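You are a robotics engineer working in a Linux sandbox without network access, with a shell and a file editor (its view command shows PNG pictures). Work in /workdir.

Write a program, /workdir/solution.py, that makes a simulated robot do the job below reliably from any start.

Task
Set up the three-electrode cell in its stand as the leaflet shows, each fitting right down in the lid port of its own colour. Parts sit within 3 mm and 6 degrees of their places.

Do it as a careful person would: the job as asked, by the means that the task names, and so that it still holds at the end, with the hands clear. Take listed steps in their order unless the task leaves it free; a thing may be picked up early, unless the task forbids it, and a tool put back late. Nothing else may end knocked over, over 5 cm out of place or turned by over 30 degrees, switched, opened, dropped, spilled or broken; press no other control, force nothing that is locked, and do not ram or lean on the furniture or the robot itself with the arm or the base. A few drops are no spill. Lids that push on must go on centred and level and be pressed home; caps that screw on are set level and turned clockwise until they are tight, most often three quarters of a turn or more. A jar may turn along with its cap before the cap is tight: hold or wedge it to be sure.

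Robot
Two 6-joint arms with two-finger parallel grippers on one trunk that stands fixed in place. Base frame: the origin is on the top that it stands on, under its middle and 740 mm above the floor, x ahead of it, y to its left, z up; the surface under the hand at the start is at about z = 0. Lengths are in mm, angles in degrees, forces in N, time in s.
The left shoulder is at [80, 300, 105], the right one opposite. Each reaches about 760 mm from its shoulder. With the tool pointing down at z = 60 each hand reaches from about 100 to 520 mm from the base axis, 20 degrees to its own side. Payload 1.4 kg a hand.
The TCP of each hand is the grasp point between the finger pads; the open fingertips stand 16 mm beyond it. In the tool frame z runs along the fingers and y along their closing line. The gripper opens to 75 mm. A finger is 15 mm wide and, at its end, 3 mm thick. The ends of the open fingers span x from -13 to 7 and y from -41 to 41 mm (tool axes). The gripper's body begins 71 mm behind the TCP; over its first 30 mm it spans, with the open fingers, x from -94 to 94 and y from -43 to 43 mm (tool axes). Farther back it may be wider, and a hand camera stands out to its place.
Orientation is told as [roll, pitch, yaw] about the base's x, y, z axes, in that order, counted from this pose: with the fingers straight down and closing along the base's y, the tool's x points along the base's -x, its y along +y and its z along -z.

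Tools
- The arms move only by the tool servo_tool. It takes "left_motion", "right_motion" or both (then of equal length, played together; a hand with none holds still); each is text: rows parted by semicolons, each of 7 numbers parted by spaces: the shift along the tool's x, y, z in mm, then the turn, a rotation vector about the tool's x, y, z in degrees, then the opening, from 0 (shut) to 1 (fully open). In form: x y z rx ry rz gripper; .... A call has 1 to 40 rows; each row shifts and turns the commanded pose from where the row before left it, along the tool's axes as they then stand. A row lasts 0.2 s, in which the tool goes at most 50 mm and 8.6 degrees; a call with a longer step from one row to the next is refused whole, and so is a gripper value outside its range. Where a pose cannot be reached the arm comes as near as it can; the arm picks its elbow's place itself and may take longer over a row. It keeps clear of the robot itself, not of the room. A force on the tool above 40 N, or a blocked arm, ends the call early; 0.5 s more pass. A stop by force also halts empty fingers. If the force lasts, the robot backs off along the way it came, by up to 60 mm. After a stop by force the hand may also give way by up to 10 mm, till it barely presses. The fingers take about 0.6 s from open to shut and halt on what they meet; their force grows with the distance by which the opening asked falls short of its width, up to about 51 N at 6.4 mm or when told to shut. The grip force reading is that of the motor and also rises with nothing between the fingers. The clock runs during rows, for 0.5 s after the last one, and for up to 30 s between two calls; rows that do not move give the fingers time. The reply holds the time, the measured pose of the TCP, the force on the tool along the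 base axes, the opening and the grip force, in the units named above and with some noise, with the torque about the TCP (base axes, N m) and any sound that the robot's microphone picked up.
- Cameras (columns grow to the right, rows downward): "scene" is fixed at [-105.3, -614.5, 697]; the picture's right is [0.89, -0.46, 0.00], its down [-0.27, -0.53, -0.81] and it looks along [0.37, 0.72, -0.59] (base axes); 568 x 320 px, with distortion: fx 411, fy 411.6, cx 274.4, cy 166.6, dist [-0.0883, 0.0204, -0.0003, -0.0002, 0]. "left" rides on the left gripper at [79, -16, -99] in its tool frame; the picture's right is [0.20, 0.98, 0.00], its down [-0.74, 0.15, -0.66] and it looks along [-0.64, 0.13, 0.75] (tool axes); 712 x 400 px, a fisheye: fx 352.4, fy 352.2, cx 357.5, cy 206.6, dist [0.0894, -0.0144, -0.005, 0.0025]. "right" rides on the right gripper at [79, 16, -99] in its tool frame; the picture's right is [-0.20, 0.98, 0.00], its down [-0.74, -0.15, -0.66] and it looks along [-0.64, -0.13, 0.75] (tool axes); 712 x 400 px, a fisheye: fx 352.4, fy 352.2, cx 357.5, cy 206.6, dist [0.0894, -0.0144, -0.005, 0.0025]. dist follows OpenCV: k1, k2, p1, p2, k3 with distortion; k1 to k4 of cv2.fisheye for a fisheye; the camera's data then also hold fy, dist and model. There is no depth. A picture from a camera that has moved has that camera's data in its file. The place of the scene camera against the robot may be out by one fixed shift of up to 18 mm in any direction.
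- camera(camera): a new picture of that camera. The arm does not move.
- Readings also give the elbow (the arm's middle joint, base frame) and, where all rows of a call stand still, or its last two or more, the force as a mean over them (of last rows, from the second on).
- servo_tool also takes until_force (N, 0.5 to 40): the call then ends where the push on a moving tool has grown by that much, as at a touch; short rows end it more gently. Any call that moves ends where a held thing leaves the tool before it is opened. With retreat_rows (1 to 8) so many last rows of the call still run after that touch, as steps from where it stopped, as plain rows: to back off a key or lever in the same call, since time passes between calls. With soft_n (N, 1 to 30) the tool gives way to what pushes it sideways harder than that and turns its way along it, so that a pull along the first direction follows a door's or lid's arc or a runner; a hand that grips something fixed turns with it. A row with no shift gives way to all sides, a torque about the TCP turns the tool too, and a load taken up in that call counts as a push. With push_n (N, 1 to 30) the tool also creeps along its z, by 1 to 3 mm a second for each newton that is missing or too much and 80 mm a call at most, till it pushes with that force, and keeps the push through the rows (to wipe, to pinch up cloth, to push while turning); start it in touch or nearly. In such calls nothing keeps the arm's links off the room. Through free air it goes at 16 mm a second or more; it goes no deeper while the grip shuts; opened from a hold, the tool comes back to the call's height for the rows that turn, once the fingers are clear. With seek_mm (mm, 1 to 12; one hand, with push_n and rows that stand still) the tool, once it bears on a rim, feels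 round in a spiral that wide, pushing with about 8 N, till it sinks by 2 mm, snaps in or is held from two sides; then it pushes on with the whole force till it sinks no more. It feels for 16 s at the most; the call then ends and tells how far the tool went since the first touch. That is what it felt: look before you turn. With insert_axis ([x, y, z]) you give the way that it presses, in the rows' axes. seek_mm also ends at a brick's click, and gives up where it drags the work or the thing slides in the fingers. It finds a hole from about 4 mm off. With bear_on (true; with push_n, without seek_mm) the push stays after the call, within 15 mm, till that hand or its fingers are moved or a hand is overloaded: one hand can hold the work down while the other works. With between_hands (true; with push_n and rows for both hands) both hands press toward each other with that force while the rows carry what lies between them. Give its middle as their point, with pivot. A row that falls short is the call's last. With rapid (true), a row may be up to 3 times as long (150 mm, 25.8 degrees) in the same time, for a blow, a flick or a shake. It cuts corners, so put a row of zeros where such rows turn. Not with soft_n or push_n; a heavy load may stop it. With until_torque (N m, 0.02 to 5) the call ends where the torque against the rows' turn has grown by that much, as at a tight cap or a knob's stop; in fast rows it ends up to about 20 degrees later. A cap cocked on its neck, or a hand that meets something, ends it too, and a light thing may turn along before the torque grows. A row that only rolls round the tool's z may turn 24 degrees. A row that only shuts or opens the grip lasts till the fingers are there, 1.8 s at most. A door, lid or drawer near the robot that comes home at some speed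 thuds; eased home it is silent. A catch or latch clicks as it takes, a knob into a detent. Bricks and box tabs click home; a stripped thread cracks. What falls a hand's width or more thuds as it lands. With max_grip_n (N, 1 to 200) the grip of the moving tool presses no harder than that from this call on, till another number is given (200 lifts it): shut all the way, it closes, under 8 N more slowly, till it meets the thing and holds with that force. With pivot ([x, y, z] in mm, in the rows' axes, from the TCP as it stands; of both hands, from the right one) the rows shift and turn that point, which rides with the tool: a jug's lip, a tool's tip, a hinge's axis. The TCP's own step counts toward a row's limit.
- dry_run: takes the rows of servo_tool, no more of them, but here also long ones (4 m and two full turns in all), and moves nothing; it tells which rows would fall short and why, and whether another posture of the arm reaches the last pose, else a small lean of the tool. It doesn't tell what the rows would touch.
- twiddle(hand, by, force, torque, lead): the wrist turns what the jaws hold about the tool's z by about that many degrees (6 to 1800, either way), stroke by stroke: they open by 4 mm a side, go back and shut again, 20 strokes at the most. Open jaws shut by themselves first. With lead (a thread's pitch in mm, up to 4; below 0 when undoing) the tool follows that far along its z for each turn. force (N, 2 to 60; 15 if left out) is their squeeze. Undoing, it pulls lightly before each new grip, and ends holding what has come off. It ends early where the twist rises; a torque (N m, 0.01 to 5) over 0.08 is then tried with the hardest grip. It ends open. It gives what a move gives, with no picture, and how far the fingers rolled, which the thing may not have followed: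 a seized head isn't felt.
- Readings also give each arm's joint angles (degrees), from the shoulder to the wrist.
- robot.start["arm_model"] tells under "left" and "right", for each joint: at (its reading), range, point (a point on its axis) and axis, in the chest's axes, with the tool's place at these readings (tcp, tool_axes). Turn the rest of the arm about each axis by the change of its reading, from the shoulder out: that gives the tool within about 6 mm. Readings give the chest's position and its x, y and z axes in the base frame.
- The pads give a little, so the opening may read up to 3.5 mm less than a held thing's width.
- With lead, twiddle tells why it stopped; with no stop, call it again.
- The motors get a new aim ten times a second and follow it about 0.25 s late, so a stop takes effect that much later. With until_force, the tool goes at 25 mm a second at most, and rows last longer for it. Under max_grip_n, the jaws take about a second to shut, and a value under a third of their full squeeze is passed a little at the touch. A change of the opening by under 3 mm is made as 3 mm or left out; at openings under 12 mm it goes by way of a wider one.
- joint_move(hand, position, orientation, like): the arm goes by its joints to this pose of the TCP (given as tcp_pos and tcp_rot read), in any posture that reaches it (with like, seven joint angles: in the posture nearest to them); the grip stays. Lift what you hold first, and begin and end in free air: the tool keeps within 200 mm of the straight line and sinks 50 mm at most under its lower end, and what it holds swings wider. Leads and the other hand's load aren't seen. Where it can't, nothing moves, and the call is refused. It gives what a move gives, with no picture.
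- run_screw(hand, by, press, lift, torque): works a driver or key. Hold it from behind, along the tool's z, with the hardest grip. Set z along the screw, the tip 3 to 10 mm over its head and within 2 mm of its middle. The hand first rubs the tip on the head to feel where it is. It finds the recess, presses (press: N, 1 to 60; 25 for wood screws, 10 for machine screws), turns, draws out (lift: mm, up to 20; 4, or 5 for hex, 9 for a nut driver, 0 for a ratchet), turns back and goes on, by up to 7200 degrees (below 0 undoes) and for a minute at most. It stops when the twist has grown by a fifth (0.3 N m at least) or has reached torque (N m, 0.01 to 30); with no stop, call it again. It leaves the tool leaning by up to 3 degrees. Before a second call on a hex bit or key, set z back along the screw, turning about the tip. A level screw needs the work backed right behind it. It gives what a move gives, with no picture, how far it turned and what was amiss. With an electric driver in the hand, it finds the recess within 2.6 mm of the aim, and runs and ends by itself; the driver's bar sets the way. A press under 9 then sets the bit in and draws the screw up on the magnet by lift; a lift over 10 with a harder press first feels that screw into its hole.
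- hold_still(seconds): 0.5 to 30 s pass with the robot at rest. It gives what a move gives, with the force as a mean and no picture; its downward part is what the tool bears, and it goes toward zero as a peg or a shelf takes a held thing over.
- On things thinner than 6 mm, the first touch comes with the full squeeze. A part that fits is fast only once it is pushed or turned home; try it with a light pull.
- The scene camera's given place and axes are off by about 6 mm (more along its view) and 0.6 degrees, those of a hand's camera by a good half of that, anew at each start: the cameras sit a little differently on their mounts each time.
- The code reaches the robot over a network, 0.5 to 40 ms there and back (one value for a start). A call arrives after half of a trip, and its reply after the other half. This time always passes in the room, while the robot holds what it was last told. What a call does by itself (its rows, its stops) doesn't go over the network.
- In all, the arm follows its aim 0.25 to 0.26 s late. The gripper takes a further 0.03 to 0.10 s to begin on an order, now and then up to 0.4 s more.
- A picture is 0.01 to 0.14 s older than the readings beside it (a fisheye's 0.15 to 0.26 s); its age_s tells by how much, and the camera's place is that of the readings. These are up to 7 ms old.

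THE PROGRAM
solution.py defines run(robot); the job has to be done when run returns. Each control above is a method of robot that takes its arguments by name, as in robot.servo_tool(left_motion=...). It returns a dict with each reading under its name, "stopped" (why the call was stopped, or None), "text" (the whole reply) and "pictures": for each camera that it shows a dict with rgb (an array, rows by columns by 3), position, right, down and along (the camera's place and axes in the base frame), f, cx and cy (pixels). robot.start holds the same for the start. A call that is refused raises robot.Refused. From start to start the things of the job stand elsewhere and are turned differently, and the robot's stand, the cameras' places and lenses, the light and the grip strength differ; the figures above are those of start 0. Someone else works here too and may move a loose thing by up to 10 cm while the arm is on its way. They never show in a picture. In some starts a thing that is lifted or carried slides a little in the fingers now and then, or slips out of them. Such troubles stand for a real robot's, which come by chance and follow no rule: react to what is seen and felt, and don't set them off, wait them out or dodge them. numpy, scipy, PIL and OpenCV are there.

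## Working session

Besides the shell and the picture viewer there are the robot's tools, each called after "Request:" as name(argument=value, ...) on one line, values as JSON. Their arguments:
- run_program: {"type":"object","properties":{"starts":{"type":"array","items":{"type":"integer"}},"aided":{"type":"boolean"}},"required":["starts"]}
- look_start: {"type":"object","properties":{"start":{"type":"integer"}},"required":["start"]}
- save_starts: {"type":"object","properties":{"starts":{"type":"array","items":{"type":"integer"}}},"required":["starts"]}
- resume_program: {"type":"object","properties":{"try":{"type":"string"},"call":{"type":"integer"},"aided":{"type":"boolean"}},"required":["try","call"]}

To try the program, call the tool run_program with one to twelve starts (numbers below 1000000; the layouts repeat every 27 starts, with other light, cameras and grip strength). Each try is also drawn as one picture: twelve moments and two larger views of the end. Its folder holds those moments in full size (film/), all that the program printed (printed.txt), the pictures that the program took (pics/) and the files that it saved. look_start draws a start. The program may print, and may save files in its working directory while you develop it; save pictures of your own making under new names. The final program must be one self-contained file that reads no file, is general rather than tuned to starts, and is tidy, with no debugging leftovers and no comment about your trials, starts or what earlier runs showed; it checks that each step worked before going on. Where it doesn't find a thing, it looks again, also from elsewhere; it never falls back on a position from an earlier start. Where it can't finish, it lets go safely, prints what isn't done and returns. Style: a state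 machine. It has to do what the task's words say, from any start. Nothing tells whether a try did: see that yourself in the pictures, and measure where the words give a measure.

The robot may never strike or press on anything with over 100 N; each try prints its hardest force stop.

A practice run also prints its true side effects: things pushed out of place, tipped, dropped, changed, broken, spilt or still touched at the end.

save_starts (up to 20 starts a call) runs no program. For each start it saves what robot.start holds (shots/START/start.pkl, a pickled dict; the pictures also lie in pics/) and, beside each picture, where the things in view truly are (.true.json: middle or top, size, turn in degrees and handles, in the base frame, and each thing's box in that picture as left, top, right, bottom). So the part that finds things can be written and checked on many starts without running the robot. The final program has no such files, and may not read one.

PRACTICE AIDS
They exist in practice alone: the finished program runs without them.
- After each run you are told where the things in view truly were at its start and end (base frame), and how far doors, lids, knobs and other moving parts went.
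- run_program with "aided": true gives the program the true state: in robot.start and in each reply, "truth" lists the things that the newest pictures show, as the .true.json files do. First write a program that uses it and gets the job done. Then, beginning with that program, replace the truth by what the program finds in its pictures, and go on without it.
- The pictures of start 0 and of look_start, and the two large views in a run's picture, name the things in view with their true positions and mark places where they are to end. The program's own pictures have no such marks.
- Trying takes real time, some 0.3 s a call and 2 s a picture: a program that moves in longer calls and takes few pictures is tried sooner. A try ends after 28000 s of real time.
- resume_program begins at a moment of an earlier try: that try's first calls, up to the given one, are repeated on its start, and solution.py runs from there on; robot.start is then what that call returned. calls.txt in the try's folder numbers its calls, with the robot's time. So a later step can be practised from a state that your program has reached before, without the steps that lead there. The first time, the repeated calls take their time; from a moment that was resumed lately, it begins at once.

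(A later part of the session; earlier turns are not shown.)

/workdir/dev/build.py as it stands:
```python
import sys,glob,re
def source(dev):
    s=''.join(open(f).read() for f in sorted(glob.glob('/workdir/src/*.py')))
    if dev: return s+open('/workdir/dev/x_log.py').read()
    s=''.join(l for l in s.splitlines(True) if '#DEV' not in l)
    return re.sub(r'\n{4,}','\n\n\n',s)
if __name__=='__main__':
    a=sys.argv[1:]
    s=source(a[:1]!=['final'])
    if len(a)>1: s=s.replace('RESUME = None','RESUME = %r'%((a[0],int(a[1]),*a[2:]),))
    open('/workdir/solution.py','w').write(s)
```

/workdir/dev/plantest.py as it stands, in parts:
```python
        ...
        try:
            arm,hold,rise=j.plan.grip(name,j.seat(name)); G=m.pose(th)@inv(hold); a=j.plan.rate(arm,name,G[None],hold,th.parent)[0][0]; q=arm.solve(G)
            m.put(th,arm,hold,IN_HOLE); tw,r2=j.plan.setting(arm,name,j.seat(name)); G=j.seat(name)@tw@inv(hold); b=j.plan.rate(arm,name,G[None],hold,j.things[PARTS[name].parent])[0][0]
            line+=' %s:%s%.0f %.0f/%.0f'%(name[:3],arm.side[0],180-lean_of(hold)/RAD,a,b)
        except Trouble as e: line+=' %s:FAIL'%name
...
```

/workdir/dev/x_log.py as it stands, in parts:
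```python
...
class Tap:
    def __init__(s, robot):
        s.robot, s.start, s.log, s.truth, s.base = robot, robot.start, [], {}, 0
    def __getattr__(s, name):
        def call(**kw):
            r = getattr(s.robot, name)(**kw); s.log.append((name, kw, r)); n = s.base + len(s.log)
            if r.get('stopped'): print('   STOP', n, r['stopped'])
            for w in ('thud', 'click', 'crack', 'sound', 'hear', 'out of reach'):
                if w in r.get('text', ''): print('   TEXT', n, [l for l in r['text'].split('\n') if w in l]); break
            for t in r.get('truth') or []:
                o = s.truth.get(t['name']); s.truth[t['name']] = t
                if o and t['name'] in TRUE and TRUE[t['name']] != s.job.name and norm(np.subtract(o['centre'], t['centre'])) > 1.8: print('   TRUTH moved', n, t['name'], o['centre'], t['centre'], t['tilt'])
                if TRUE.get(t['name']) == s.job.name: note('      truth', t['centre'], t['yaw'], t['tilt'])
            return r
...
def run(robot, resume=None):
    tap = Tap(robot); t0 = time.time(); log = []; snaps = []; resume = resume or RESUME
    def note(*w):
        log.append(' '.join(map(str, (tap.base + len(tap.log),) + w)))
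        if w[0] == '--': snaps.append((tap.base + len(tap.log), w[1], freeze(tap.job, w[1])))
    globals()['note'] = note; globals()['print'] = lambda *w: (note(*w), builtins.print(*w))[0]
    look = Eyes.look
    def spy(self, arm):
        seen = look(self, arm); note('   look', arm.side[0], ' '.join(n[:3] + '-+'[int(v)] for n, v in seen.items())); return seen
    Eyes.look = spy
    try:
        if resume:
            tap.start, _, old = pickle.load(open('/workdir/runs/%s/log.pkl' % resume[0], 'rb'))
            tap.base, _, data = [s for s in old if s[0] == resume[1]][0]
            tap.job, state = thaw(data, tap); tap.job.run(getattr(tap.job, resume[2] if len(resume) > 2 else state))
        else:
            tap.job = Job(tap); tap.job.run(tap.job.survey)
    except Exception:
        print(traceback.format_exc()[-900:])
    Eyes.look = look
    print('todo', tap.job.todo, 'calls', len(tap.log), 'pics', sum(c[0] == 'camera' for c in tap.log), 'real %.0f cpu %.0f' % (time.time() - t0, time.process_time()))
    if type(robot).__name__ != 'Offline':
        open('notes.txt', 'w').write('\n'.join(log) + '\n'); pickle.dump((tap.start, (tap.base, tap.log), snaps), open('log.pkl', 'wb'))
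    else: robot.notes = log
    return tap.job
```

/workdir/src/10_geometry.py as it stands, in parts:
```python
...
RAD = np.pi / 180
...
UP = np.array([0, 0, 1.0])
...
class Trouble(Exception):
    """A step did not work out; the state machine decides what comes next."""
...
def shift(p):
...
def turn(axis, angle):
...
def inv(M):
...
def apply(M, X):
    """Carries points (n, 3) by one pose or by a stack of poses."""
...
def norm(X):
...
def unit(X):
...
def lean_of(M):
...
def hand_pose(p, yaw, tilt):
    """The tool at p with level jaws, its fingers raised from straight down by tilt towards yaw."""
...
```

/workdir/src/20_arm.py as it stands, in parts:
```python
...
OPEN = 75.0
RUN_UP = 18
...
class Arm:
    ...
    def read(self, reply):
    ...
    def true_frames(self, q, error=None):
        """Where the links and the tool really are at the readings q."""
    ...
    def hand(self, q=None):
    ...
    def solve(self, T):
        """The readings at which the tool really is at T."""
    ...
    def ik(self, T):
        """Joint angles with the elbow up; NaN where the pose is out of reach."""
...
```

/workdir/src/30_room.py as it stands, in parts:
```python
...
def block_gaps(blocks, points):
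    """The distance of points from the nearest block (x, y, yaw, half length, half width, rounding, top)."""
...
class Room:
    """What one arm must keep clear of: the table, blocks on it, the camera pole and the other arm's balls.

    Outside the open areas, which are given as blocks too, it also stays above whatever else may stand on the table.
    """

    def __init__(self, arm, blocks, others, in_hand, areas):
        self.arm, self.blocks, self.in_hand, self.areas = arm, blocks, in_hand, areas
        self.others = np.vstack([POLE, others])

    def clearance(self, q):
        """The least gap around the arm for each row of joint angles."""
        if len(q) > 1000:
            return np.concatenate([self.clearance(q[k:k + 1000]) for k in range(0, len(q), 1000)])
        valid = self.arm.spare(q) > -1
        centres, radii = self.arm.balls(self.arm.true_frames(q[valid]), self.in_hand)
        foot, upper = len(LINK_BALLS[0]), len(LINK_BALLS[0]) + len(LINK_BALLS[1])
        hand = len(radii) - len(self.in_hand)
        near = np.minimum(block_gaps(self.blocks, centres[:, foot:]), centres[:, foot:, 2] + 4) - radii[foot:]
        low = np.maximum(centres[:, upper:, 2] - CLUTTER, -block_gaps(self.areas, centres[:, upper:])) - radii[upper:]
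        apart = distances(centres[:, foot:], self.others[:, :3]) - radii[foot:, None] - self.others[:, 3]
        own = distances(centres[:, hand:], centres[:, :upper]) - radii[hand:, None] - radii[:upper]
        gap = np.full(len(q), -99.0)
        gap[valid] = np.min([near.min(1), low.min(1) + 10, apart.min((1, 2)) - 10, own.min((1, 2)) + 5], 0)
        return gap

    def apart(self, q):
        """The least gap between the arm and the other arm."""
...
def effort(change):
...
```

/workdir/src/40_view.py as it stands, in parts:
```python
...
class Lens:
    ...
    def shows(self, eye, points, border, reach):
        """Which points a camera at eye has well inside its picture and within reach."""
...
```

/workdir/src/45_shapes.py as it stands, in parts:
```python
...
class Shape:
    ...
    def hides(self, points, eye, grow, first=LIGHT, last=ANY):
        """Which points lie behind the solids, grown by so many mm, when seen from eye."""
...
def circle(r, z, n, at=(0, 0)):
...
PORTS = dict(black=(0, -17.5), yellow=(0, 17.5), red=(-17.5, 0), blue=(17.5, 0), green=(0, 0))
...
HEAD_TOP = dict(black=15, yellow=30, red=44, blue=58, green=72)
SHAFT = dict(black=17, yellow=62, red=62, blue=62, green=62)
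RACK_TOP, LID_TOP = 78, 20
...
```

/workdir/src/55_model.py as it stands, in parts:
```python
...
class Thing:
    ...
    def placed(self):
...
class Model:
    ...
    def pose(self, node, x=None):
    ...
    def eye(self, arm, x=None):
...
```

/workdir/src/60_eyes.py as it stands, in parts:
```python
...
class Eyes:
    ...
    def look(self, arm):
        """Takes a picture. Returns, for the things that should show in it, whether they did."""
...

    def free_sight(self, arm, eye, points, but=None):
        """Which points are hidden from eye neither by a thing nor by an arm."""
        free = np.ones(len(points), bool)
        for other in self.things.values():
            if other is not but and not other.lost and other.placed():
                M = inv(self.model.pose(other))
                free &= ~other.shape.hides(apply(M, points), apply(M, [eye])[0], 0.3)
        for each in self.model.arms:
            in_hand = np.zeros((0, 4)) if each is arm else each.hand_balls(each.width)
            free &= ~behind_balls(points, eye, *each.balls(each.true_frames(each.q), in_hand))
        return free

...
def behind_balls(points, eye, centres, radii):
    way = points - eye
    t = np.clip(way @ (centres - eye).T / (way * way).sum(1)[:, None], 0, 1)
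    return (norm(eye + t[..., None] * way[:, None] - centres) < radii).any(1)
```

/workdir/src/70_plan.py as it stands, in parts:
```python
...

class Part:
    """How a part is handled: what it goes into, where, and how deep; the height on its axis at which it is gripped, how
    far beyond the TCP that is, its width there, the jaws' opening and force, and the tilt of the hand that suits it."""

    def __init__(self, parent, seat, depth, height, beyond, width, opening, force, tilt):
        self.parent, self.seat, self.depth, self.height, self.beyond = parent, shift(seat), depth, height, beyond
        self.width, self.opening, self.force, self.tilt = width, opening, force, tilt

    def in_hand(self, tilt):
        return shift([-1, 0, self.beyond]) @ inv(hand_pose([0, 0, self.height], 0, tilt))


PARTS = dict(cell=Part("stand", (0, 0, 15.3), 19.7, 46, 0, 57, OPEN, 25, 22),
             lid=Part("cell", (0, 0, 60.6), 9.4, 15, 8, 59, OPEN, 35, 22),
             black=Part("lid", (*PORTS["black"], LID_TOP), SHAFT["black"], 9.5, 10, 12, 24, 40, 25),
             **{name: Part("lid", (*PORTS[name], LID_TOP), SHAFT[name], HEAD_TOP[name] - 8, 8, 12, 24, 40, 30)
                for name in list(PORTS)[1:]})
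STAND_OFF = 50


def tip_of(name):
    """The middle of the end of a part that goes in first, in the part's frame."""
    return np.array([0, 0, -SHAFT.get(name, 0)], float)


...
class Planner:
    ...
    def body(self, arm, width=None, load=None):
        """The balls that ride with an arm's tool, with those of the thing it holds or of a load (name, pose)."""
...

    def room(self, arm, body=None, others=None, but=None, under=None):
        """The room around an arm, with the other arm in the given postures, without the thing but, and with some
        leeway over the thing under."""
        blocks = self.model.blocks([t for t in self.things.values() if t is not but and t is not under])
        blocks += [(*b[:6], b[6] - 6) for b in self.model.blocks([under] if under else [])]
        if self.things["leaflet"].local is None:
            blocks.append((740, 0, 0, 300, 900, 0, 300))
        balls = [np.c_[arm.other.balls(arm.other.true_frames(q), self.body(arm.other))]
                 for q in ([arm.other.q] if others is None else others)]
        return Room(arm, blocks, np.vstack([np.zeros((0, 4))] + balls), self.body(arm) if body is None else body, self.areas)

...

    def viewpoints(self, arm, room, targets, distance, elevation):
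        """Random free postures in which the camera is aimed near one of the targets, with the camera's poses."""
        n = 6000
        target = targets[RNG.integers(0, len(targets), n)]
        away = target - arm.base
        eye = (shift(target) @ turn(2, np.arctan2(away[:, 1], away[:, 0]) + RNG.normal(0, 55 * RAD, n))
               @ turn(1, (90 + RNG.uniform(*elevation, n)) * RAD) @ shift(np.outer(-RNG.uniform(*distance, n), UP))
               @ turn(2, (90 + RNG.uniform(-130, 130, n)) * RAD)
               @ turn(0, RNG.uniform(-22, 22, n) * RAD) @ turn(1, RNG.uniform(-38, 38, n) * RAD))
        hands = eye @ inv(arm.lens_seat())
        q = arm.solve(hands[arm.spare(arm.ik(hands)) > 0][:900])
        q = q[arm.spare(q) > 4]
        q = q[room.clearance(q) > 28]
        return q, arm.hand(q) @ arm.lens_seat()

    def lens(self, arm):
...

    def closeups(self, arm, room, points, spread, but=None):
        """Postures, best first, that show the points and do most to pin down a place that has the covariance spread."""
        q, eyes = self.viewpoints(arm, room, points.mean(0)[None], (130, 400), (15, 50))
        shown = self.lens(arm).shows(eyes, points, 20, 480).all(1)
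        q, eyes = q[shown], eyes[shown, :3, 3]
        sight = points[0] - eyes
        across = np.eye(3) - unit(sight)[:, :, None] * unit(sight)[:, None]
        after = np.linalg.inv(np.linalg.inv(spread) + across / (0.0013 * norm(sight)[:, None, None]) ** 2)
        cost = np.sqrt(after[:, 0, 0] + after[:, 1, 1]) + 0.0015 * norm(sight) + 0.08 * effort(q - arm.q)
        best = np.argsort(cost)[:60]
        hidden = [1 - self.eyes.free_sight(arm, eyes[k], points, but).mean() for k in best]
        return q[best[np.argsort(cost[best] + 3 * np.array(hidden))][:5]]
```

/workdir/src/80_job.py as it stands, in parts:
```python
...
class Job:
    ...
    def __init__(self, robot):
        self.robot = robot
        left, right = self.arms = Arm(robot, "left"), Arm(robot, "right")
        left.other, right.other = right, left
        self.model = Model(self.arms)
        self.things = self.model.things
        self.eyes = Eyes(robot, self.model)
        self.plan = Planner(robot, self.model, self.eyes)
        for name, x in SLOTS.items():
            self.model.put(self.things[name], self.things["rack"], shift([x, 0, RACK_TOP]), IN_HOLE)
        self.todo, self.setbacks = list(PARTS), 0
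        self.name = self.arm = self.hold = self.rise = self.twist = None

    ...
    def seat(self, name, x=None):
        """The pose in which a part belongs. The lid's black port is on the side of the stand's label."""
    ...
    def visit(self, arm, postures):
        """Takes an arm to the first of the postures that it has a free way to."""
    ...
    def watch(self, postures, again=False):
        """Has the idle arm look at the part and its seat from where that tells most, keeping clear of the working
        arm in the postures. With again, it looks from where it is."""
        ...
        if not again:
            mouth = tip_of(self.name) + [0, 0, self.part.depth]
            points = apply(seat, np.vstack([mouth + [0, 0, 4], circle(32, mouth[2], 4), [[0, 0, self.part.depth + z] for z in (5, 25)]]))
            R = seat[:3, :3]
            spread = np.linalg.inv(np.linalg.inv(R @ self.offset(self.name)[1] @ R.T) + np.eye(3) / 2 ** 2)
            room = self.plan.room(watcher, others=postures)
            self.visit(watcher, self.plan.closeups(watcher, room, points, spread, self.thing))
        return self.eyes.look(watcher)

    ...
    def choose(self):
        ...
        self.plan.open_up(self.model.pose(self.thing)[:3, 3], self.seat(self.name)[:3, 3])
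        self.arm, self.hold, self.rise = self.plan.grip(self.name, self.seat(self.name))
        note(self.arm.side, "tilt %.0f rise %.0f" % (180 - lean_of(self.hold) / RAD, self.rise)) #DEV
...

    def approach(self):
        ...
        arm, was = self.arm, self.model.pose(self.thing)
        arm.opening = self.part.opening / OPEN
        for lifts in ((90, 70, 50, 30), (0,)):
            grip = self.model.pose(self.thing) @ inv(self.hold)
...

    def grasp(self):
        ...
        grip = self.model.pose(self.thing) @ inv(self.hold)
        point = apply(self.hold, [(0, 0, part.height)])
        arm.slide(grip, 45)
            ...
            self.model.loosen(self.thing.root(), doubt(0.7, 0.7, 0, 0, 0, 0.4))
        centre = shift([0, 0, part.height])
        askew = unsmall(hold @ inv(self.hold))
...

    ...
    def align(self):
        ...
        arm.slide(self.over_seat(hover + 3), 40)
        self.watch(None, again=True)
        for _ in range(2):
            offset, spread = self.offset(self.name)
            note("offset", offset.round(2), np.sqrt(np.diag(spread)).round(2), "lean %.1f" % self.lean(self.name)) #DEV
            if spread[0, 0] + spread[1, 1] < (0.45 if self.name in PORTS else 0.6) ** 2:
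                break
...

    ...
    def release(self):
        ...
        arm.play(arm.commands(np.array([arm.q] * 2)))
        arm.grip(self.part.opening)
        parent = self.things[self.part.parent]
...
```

View /tmp/m.png

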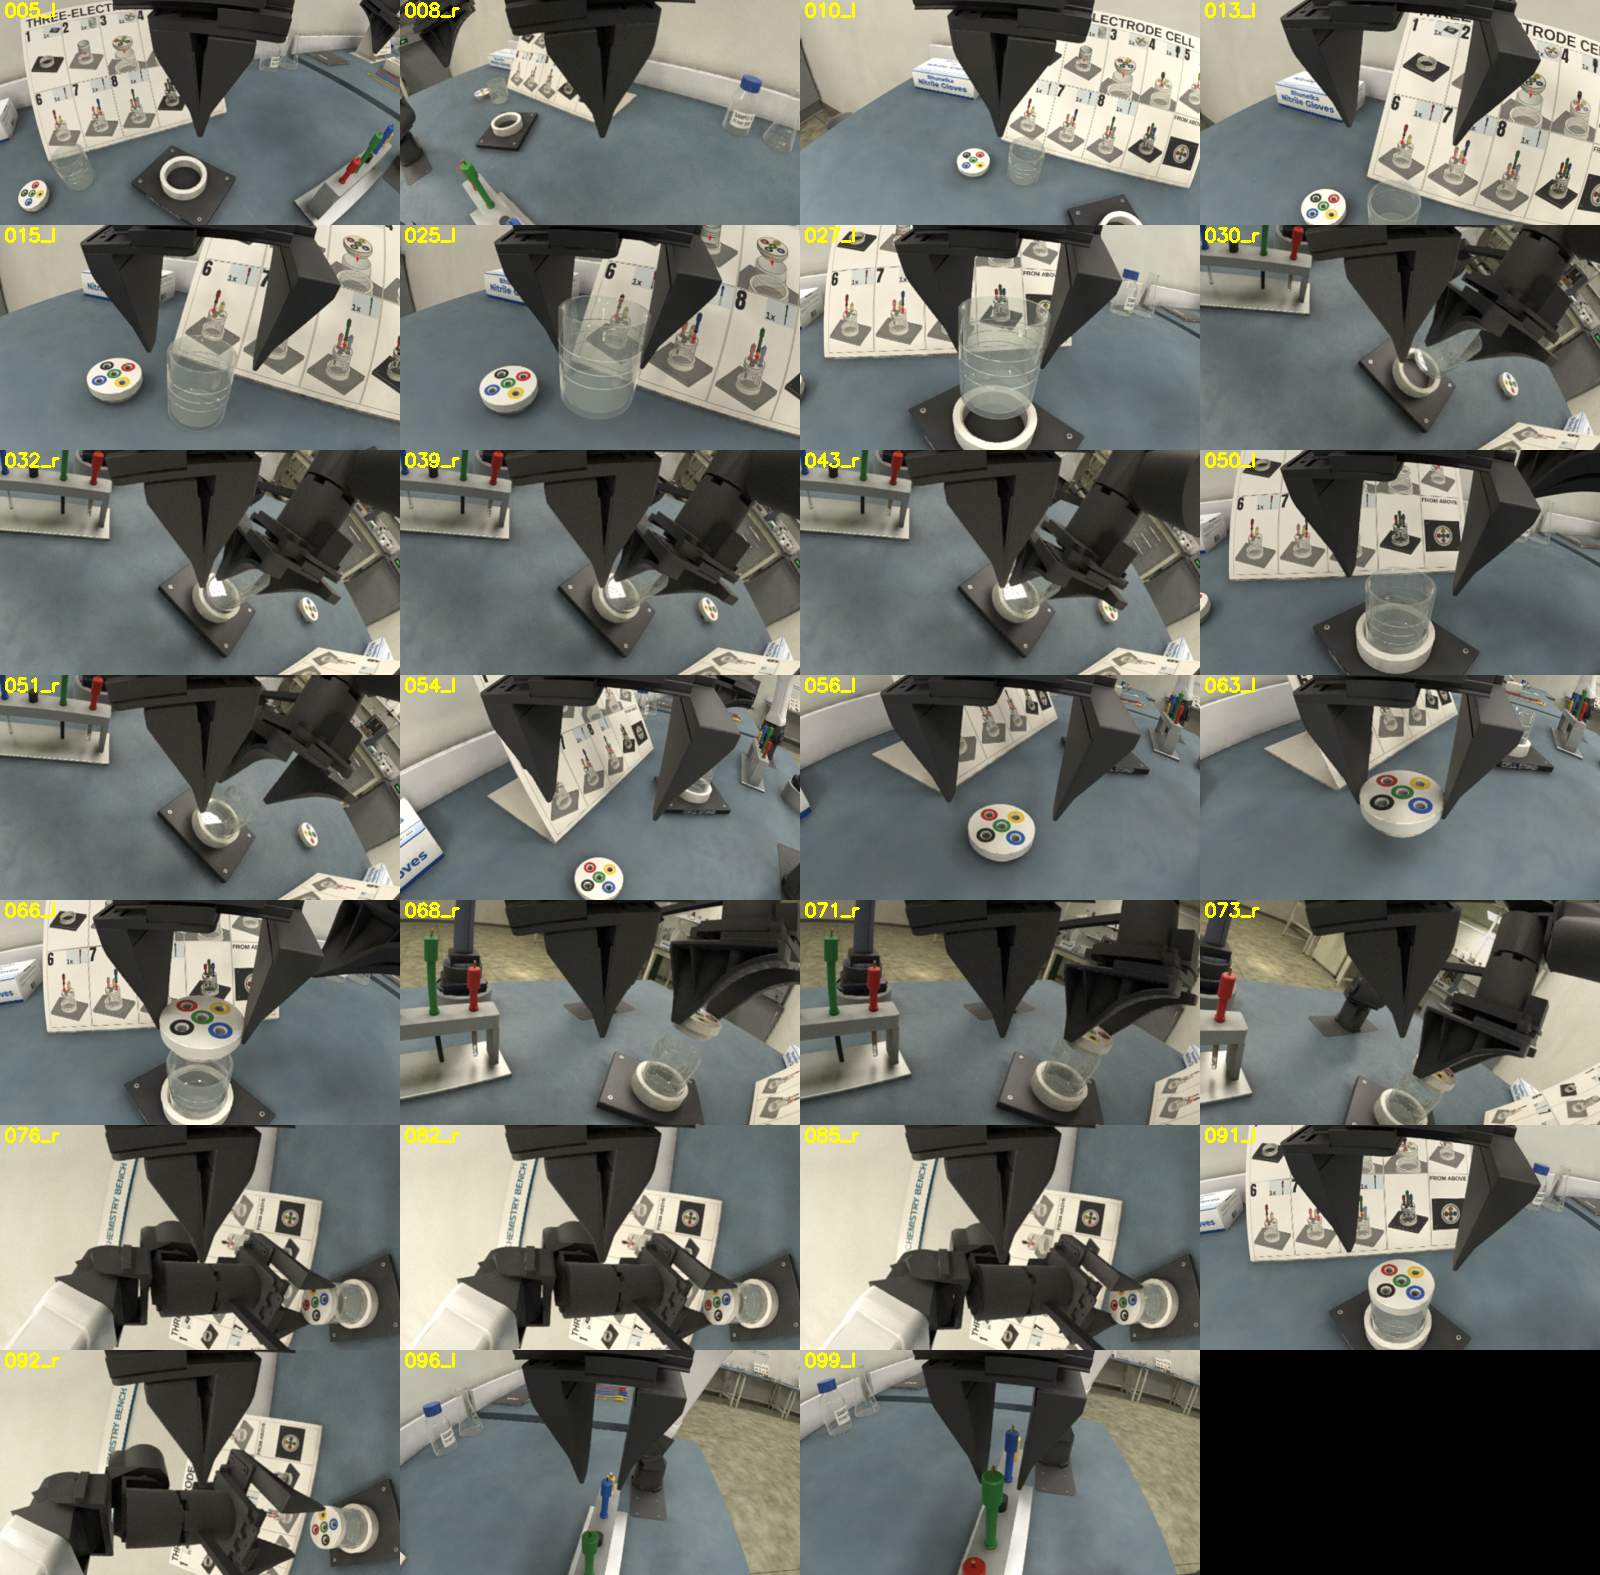

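```bash
cd /workdir; python3 - <<'EOF'
def sub(f,a,b):
    s=open(f).read(); assert s.count(a)==1,(f,a,s.count(a)); open(f,'w').write(s.replace(a,b))
f='src/30_room.py'
sub(f,'''    Outside the open areas, which are given as blocks too, it also stays above whatever else may stand on the table.
    """

    def __init__(self, arm, blocks, others, in_hand, areas):
        self.arm, self.blocks, self.in_hand, self.areas = arm, blocks, in_hand, areas
''','''    Outside the open areas, which are given as blocks too, it also stays above whatever else may stand on the table.
    If there is a floor, the blocks that a part stands on, the fingertips may come close to it and to the table.
    """

    def __init__(self, arm, blocks, others, in_hand, areas, floor=None):
        self.arm, self.blocks, self.in_hand, self.areas, self.floor = arm, blocks, in_hand, areas, floor
''')
sub(f,'''        near = np.minimum(block_gaps(self.blocks, centres[:, foot:]), centres[:, foot:, 2] + 4) - radii[foot:]
''','''        ground = np.minimum(block_gaps(self.floor or [], centres[:, foot:]), centres[:, foot:, 2])
        leeway = 0 if self.floor is None else np.where(radii[foot:] < 4, 10, 0)
        near = np.minimum(block_gaps(self.blocks, centres[:, foot:]), ground + leeway) - radii[foot:]
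''')
f='src/60_eyes.py'
sub(f,'''    def free_sight(self, arm, eye, points, but=None):
        """Which points are hidden from eye neither by a thing nor by an arm."""
        free = np.ones(len(points), bool)
        for other in self.things.values():
            if other is not but and not other.lost and other.placed():
                M = inv(self.model.pose(other))
                free &= ~other.shape.hides(apply(M, points), apply(M, [eye])[0], 0.3)
        for each in self.model.arms:
''','''    def unhidden(self, eyes, points, but):
        """Which points no thing hides from their eyes."""
        free = np.ones(len(points), bool)
        for other in self.things.values():
            if other is not but and other.placed():
                M = inv(self.model.pose(other))
                free &= ~other.shape.hides(apply(M, points), apply(M, eyes), 0.3)
        return free

    def free_sight(self, arm, eye, points, but):
        """Which points are hidden from an arm's camera at eye neither by a thing nor by an arm."""
        free = self.unhidden(eye[None], points, but)
        for each in self.model.arms:
''')
sub(f,'''    way = points - eye
    t = np.clip(way @ (centres - eye).T / (way * way).sum(1)[:, None], 0, 1)
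    return (norm(eye + t[..., None] * way[:, None] - centres) < radii).any(1)''','''    way, to = (points - eye)[:, None], centres - eye[..., None, :]
    t = np.clip((way * to).sum(-1) / (way * way).sum(-1), 0, 1)
    return (norm(t[..., None] * way - to) < radii).any(1)''')
f='src/70_plan.py'
s=open(f).read()
a=s.index('class Part:'); b=s.index('def tip_of')
s=s[:a]+'''class Part:
    """How a part is handled: what it goes into, where, and how deep; the heights on its axis at which it may be
    gripped, best first, and how far beyond the TCP that is; its width there, the jaws' openings for taking it and for
    letting go, their force, and the tilt of the hand that suits it."""

    def __init__(self, parent, seat, depth, heights, beyond, width, openings, force, tilt):
        self.parent, self.seat, self.depth, self.heights, self.beyond = parent, shift(seat), depth, heights, beyond
        self.width, self.openings, self.force, self.tilt = width, openings, force, tilt

    def in_hand(self, height, tilt):
        return shift([-1, 0, self.beyond]) @ inv(hand_pose([0, 0, height], 0, tilt))


PARTS = dict(cell=Part("stand", (0, 0, 15.3), 19.7, [46], 0, 57, (OPEN, OPEN), 25, 22),
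             lid=Part("cell", (0, 0, 60.6), 9.4, [14.5], 10, 59, (OPEN, OPEN), 35, 20),
             black=Part("lid", (*PORTS["black"], LID_TOP), SHAFT["black"], [12], 10, 12, (26, 22), 40, 20),
             **{name: Part("lid", (*PORTS[name], LID_TOP), SHAFT[name], [HEAD_TOP[name] - 9, HEAD_TOP[name] - 4], 10, 12,
                           (26, 20), 40, 20) for name in list(PORTS)[1:]})
STAND_OFF = 50


'''+s[b:]
a=s.index('    def room(self'); b=s.index('    def viewpoints')
s=s[:a]+'''    def room(self, arm, body=None, others=None, but=None, floor=None):
        """The room around an arm, with the other arm in the given postures, without the thing but, and with the
        things of the floor apart."""
        blocks = self.model.blocks([t for t in self.things.values() if t is not but and t not in (floor or [])])
        if self.things["leaflet"].local is None:
            blocks.append((740, 0, 0, 300, 900, 0, 300))
        balls = [np.c_[arm.other.balls(arm.other.true_frames(q), self.body(arm.other))]
                 for q in ([arm.other.q] if others is None else others)]
        return Room(arm, blocks, np.vstack([np.zeros((0, 4))] + balls), self.body(arm) if body is None else body,
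                    self.areas, floor and self.model.blocks(filter(None, floor)))

    def rate(self, arm, name, hands, in_hand, under, opening):
        """How good each of the hand's poses is for taking a part out of its place or putting it there, and how far
        above it the part is clear."""
        part, thing = PARTS[name], self.things[name]
        rises = part.depth + np.array([RUN_UP + 8, 45, 65, 85, 105])
        ups = np.r_[0, part.depth / 2, rises]
        poses = np.concatenate([hands[:, None] @ shift(np.outer([-STAND_OFF, -25, -10], UP)),
                                shift(np.outer(ups, UP)) @ hands[:, None]], 1)
        merit, rise = np.full(len(hands), -np.inf), np.zeros(len(hands))
        ok = arm.spare(arm.ik(poses[:, :6])).min(1) > -3
        q = arm.solve(poses[ok])
        spare = np.minimum.accumulate(arm.spare(q), 1)
        ok[ok], q, spare = spare[:, 5] > 2, q[spare[:, 5] > 2], spare[spare[:, 5] > 2]
        if ok.any():
            empty = self.room(arm, self.body(arm, opening, []), [], thing, [under])
            laden = self.room(arm, self.body(arm, part.width, [(name, in_hand)]), [], thing)
            gap = empty.clearance(q[:, :5].reshape(-1, 6)).reshape(-1, 5).min(1)
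            clear = np.where(spare[:, 5:] > 2, laden.clearance(q[:, 5:].reshape(-1, 6)).reshape(len(q), -1), -99)
            top = np.argmax(np.minimum(clear, 22), 1)
            k = np.arange(len(q))
            gap = np.minimum(gap, np.minimum.accumulate(clear, 1)[k, top] + 3)
            ease = 0.3 * np.minimum(spare[k, 5 + top], 12) - np.abs(q[:, 3, 4:]) @ [0.04, 0.02] / RAD
            ease -= 0.02 * np.maximum(norm(hands[ok, :3, 3] - arm.base) - 420, 0)
            points = apply(hands[ok] @ in_hand, circle(part.width / 2, part.heights[0] - 4, 4)).reshape(-1, 3)
            eyes = np.repeat((poses[ok, 0] @ arm.mount)[:, :3, 3], 4, 0)
            ease -= 10 * (1 - self.eyes.unhidden(eyes, points, thing).reshape(-1, 4).mean(1)) * (under is thing.parent)
            merit[ok] = np.where(gap > 1.5, 1.5 * np.minimum(gap, 10) + 0.6 * np.minimum(clear[k, top], 22) + ease, -np.inf)
            rise[ok] = rises[top]
        return merit, rise

    def grip(self, name, seat):
        """The best arm for a part, the part's pose in its hand, the height of the grip, and how far to lift it."""
        part, thing, best = PARTS[name], self.things[name], (-np.inf,)
        W, yaws = self.model.pose(thing), turn(2, np.arange(0, 360, 8) * RAD)
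        options = [(0.15 * abs(tilt - part.tilt) + 4 * k, tilt, height)
                   for tilt in range(-4, 61, 8) for k, height in enumerate(part.heights)]
        for cost, tilt, height in sorted(options):
            for arm in self.model.arms:
                if best[0] > 58 - cost:
                    break
                holds = part.in_hand(height, tilt * RAD) @ inv(yaws)
                put, _ = self.rate(arm, name, seat @ inv(holds), holds[0], self.things[part.parent], part.openings[1])
                if put.max() + 32 - cost > best[0]:
                    take, rise = self.rate(arm, name, W @ inv(holds), holds[0], thing.parent, part.openings[0])
                    merit = take + (put if name == "lid" else put.max()) - cost
                    k = np.argmax(merit)
                    best = max(best, (merit[k], arm, holds[k], height, rise[k]), key=lambda option: option[0])
        if not np.isfinite(best[0]):
            raise Trouble("no hand can carry the %s to its place" % name)
        return best[1:]

    def setting(self, arm, name, seat):
        """The best way to turn a held part over its seat, and from how far above to come."""
        part, yaws = PARTS[name], turn(2, np.arange(0, 1 if name == "lid" else 360, 4) * RAD)
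        hold = inv(arm.hand()) @ self.model.pose(self.things[name])
        merit, rise = self.rate(arm, name, seat @ yaws @ inv(hold), hold, self.things[part.parent], part.openings[1])
        if not np.isfinite(merit.max()):
            raise Trouble("the %s cannot be brought to its place as it is held" % name)
        return yaws[np.argmax(merit)], rise[np.argmax(merit)]

'''+s[b:]
a=s.index('    def closeups')
s=s[:a]+'''    def closeups(self, arm, postures, points, spread, but):
        """Postures, best first, that show the points past the other arm, which will be in the given postures, and do
        most to pin down a place that has the covariance spread."""
        q, eyes = self.viewpoints(arm, self.room(arm, others=postures), points.mean(0)[None], (130, 400), (15, 50))
        shown = self.lens(arm).shows(eyes, points, 20, 480).all(1)
        q, eyes = q[shown], eyes[shown, :3, 3]
        sight = points[0] - eyes
        across = np.eye(3) - unit(sight)[:, :, None] * unit(sight)[:, None]
        after = np.linalg.inv(np.linalg.inv(spread) + across / (0.0013 * norm(sight)[:, None, None]) ** 2)
        cost = np.sqrt(after[:, 0, 0] + after[:, 1, 1]) + 0.0015 * norm(sight) + 0.08 * effort(q - arm.q)
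        eyes, points = np.repeat(eyes, len(points), 0), np.tile(points, (len(q), 1))
        balls = arm.other.balls(arm.other.true_frames(postures[1]), self.body(arm.other, load=[]))
        hidden = behind_balls(points, eyes, *balls) | ~self.eyes.unhidden(eyes, points, but)
        return q[np.argsort(cost + 3 * hidden.reshape(len(q), -1).mean(1))[:5]] if len(q) else q
'''
open(f,'w').write(s)
f='src/80_job.py'
sub(f,'''self.name = self.arm = self.hold = self.rise''','''self.name = self.arm = self.hold = self.height = self.rise''')
sub(f,'''self.arm, self.hold, self.rise = self.plan''','''self.arm, self.hold, self.height, self.rise = self.plan''')
sub(f,'''            points = apply(seat, np.vstack([mouth + [0, 0, 4], circle(32, mouth[2], 4), [[0, 0, self.part.depth + z] for z in (5, 25)]]))
''','''            middle = inv(self.part.seat)[:2, 3]
            points = apply(seat, np.vstack([mouth + np.outer([4, 10, 20, self.part.depth + 8], UP),
                                            circle(22 if self.name in PORTS else 38, mouth[2] + 1, 6, middle)]))
''')
sub(f,'''            room = self.plan.room(watcher, others=postures)
            self.visit(watcher, self.plan.closeups(watcher, room, points, spread, self.thing))''','''            self.visit(watcher, self.plan.closeups(watcher, postures, points, spread, self.thing))''')
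sub(f,'arm.opening = self.part.opening / OPEN','arm.opening = self.part.openings[0] / OPEN')
sub(f,'arm.grip(self.part.opening)','arm.grip(self.part.openings[1])')
sub(f,'[(0, 0, part.height)]','[(0, 0, self.height)]')
sub(f,'shift([0, 0, part.height])','shift([0, 0, self.height])')
sub(f,'for lifts in ((90, 70, 50, 30), (0,)):','for lifts in ((55, 40, 25), (0,)):')
sub(f,'''        self.watch(None, again=True)
        for _ in range(2):
''','''        self.watch(None, again=True)
        if self.plan.lens(arm).shows(self.model.eye(arm), apply(self.seat(self.name), [tip_of(self.name) + self.part.depth * UP]), 5, 480)[0]:
            self.eyes.look(arm)
        for _ in range(2):
''')
f='dev/plantest.py'
sub(f,'arm,hold,rise=','arm,hold,height,rise=')
sub(f,'hold,th.parent)','hold,th.parent,PARTS[name].openings[0])')
sub(f,'j.things[PARTS[name].parent])[0][0]','j.things[PARTS[name].parent],PARTS[name].openings[1])[0][0]')
sub(f,"line+=' %s:%s%.0f %.0f/%.0f'%(name[:3],arm.side[0],180-lean_of(hold)/RAD,a,b)","line+=' %s:%s%.0f%s %.0f/%.0f'%(name[:3],arm.side[0],180-lean_of(hold)/RAD,'^'*int(height!=PARTS[name].heights[0]),a,b)")
f='dev/x_log.py'
sub(f,"r = getattr(s.robot, name)(**kw); s.log","t = time.time(); r = getattr(s.robot, name)(**kw); s.spent[name] = s.spent.get(name, 0) + time.time() - t; s.log")
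sub(f,"s.truth, s.base = robot, robot.start, [], {}, 0","s.truth, s.base, s.spent = robot, robot.start, [], {}, 0, {}")
sub(f,"time.process_time()))","time.process_time()), {k[:3]: round(v) for k, v in tap.spent.items()})")
EOF
cd dev; export OMP_NUM_THREADS=1; (python3 plantest.py $(seq 0 13) > /tmp/a.txt 2>&1 & python3 plantest.py $(seq 14 26) > /tmp/b.txt 2>&1; wait); cat /tmp/a.txt /tmp/b.txt
```

```text
0  cel:l20 32/32 lid:l20 29/32 bla:l20 26/32 yel:l28 24/32 red:l28 32/25 blu:l28 31/29 gre:l52 32/17 2s
1  cel:l20 31/32 lid:l20 31/32 bla:l12 23/32 yel:l20 27/32 red:l28 28/31 blu:l20 31/26 gre:l44 32/22 2s
2  cel:l20 31/32 lid:l20 29/29 bla:l20 26/32 yel:r28 30/28 red:l20 32/27 blu:l28 31/30 gre:l44 32/26 1s
3  cel:l20 32/32 lid:l20 29/30 bla:l12 22/32 yel:l20 27/31 red:l36 27/31 blu:l28 31/30 gre:l28 30/19 2s
4  cel:r20 32/32 lid:r20 32/30 bla:r20 25/32 yel:r20 31/32 red:r28 31/28 blu:r20 31/26 gre:r36^ 31/16 1s
5  cel:r20 32/32 lid:r20 30/32 bla:r20 24/32 yel:r20 27/30 red:r28 31/24 blu:r28 32/30 gre:r44 32/26 1s
6  cel:r20 32/32 lid:r20 30/32 bla:r12 24/32 yel:r20 26/31 red:r28 30/29 blu:r28 32/30 gre:r36 32/27 1s
7  cel:r20 32/32 lid:FAIL bla:r20 23/32 yel:r28 28/31 red:r28 28/30 blu:r28 32/29 gre:r36 32/14 1s
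8  cel:r20 32/32 lid:r20 32/32 bla:r20 25/32 yel:r20 30/30 red:r28 29/30 blu:r28 32/30 gre:r36 29/10 1s
9  cel:l12 29/32 lid:l20 31/32 bla:l20 26/32 yel:l20 29/30 red:l28 32/28 blu:l28 32/30 gre:l36 32/23 1s
10  cel:r20 31/32 lid:r20 30/32 bla:r20 26/32 yel:r20 31/31 red:r28 32/27 blu:r28 32/29 gre:r36 32/26 1s
11  cel:r28 30/31 lid:r28 29/32 bla:r52 23/32 yel:r20 28/32 red:r28 30/29 blu:r28 32/30 gre:r36 32/17 2s
12  cel:r20 32/32 lid:r20 29/29 bla:r20 25/32 yel:r20 29/31 red:r36 32/26 blu:r28 32/29 gre:r44 32/28 1s
13  cel:l20 32/32 lid:l20 30/32 bla:r20 28/31 yel:r28 32/31 red:l28 31/29 blu:r28 32/25 gre:r44 32/31 1s
14  cel:r20 32/31 lid:r20 32/30 bla:r20 26/32 yel:r20 31/30 red:r28 32/24 blu:r28 32/26 gre:r36 32/13 1s
15  cel:l20 32/32 lid:l20 31/32 bla:l20 26/32 yel:r28 30/28 red:l20 32/26 blu:l36 30/30 gre:r52 29/30 1s
16  cel:r20 32/31 lid:r20 32/32 bla:r20 25/32 yel:r20 29/31 red:r36 31/26 blu:r28 32/29 gre:r28^ 32/8 1s
17  cel:r20 32/31 lid:r20 31/32 bla:r20 24/32 yel:r20 28/30 red:r28 30/29 blu:r28 32/29 gre:r36 32/10 1s
18  cel:r20 32/31 lid:r20 29/31 bla:r20 24/32 yel:r20 27/30 red:r28 30/29 blu:r28 32/25 gre:r28 32/19 1s
19  cel:r20 32/32 lid:FAIL bla:r20 25/32 yel:r20 31/31 red:r28 32/29 blu:r20 31/26 gre:r36 32/29 1s
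20  cel:l20 32/32 lid:l20 29/30 bla:r36 19/30 yel:r44 30/29 red:l28 31/29 blu:r44 30/28 gre:l44 30/29 2s
21  cel:r20 32/32 lid:r20 30/30 bla:r20 24/32 yel:r20 27/31 red:r20 28/29 blu:r28 32/29 gre:r44^ 32/17 2s
22  cel:l20 30/32 lid:l20 29/30 bla:l52 29/29 yel:l20 27/32 red:l36 30/26 blu:l28 32/29 gre:l52 32/21 2s
23  cel:r20 32/32 lid:r20 29/31 bla:r20 26/32 yel:r20 31/31 red:r28 28/24 blu:r28 32/29 gre:r28^ 30/8 1s
24  cel:r20 32/32 lid:r20 29/31 bla:r20 24/32 yel:r28 28/32 red:r28 30/28 blu:r28 32/29 gre:r36 32/27 1s
25  cel:r20 32/32 lid:r4 28/30 bla:r12 24/31 yel:r20 27/31 red:r28 29/30 blu:r28 32/30 gre:r44 30/28 1s
26  cel:l20 32/32 lid:l20 29/32 bla:l20 24/32 yel:l20 30/32 red:l28 29/30 blu:l28 32/30 gre:l52 29/23 2s
```

```bash
cd /workdir; python3 dev/build.py
```

```text
(no output)
```

Request:
run_program(starts=[0], aided=true)

```text
start 0: the program ran to its end; ended at 236 s after 112 calls; force stops 0; side effects: ec reference is still touched; picture: runs/014_start0/film.png
truly, at the start (base frame, mm): cell stand middle [293.0, 167.0, 18.0], turned -149.0 degrees; glass cell middle [370.0, 338.0, 35.0], turned 109.0 degrees; cell lid middle [352.0, 427.0, 10.0], turned 163.0 degrees; port stopper middle [137.0, -91.0, 77.0], turned -93.0 degrees; gas tube middle [134.0, -171.0, 66.0], turned -93.0 degrees; counter electrode middle [141.0, -11.0, 73.0], turned -93.0 degrees; reference electrode middle [136.0, -131.0, 80.0], turned -93.0 degrees; working electrode middle [139.0, -51.0, 87.0], turned -93.0 degrees; leaflet middle [536.0, 200.0, 133.0], turned -90.0 degrees; cap middle [610.0, -310.0, 129.0], turned -80.0 degrees; lab bottle middle [610.0, -310.0, 68.0], turned -80.0 degrees; conical flask middle [610.0, -430.0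, 73.0], turned -90.0 degrees; electrode holder middle [137.0, -91.0, 39.0], turned -93.0 degrees; box of nitrile gloves middle [610.0, 650.0, 33.0], turned -86.0 degrees
truly, at the end (base frame, mm): gas tube middle [134.0, -171.0, 66.0], turned -93.0 degrees; counter electrode middle [141.0, -11.0, 73.0], turned -93.0 degrees; reference electrode middle [136.0, -133.0, 81.0], turned -93.0 degrees; working electrode middle [138.0, -51.0, 87.0], turned -93.0 degrees; electrode holder middle [137.0, -91.0, 39.0], turned -93.0 degrees; cap middle [610.0, -310.0, 129.0], turned -80.0 degrees; conical flask middle [610.0, -430.0, 73.0], turned -90.0 degrees; lab bottle middle [610.0, -310.0, 68.0], turned -80.0 degrees
   TRUTH moved 111 reference electrode [136.0, -131.0, 80.0] [136.0, -133.0, 81.0] 8
Setback: the rack is not where it was.
todo ['yellow', 'red', 'blue', 'green'] calls 112 pics 38 real 328 cpu 34 {'ser': 234, 'cam': 61}
```

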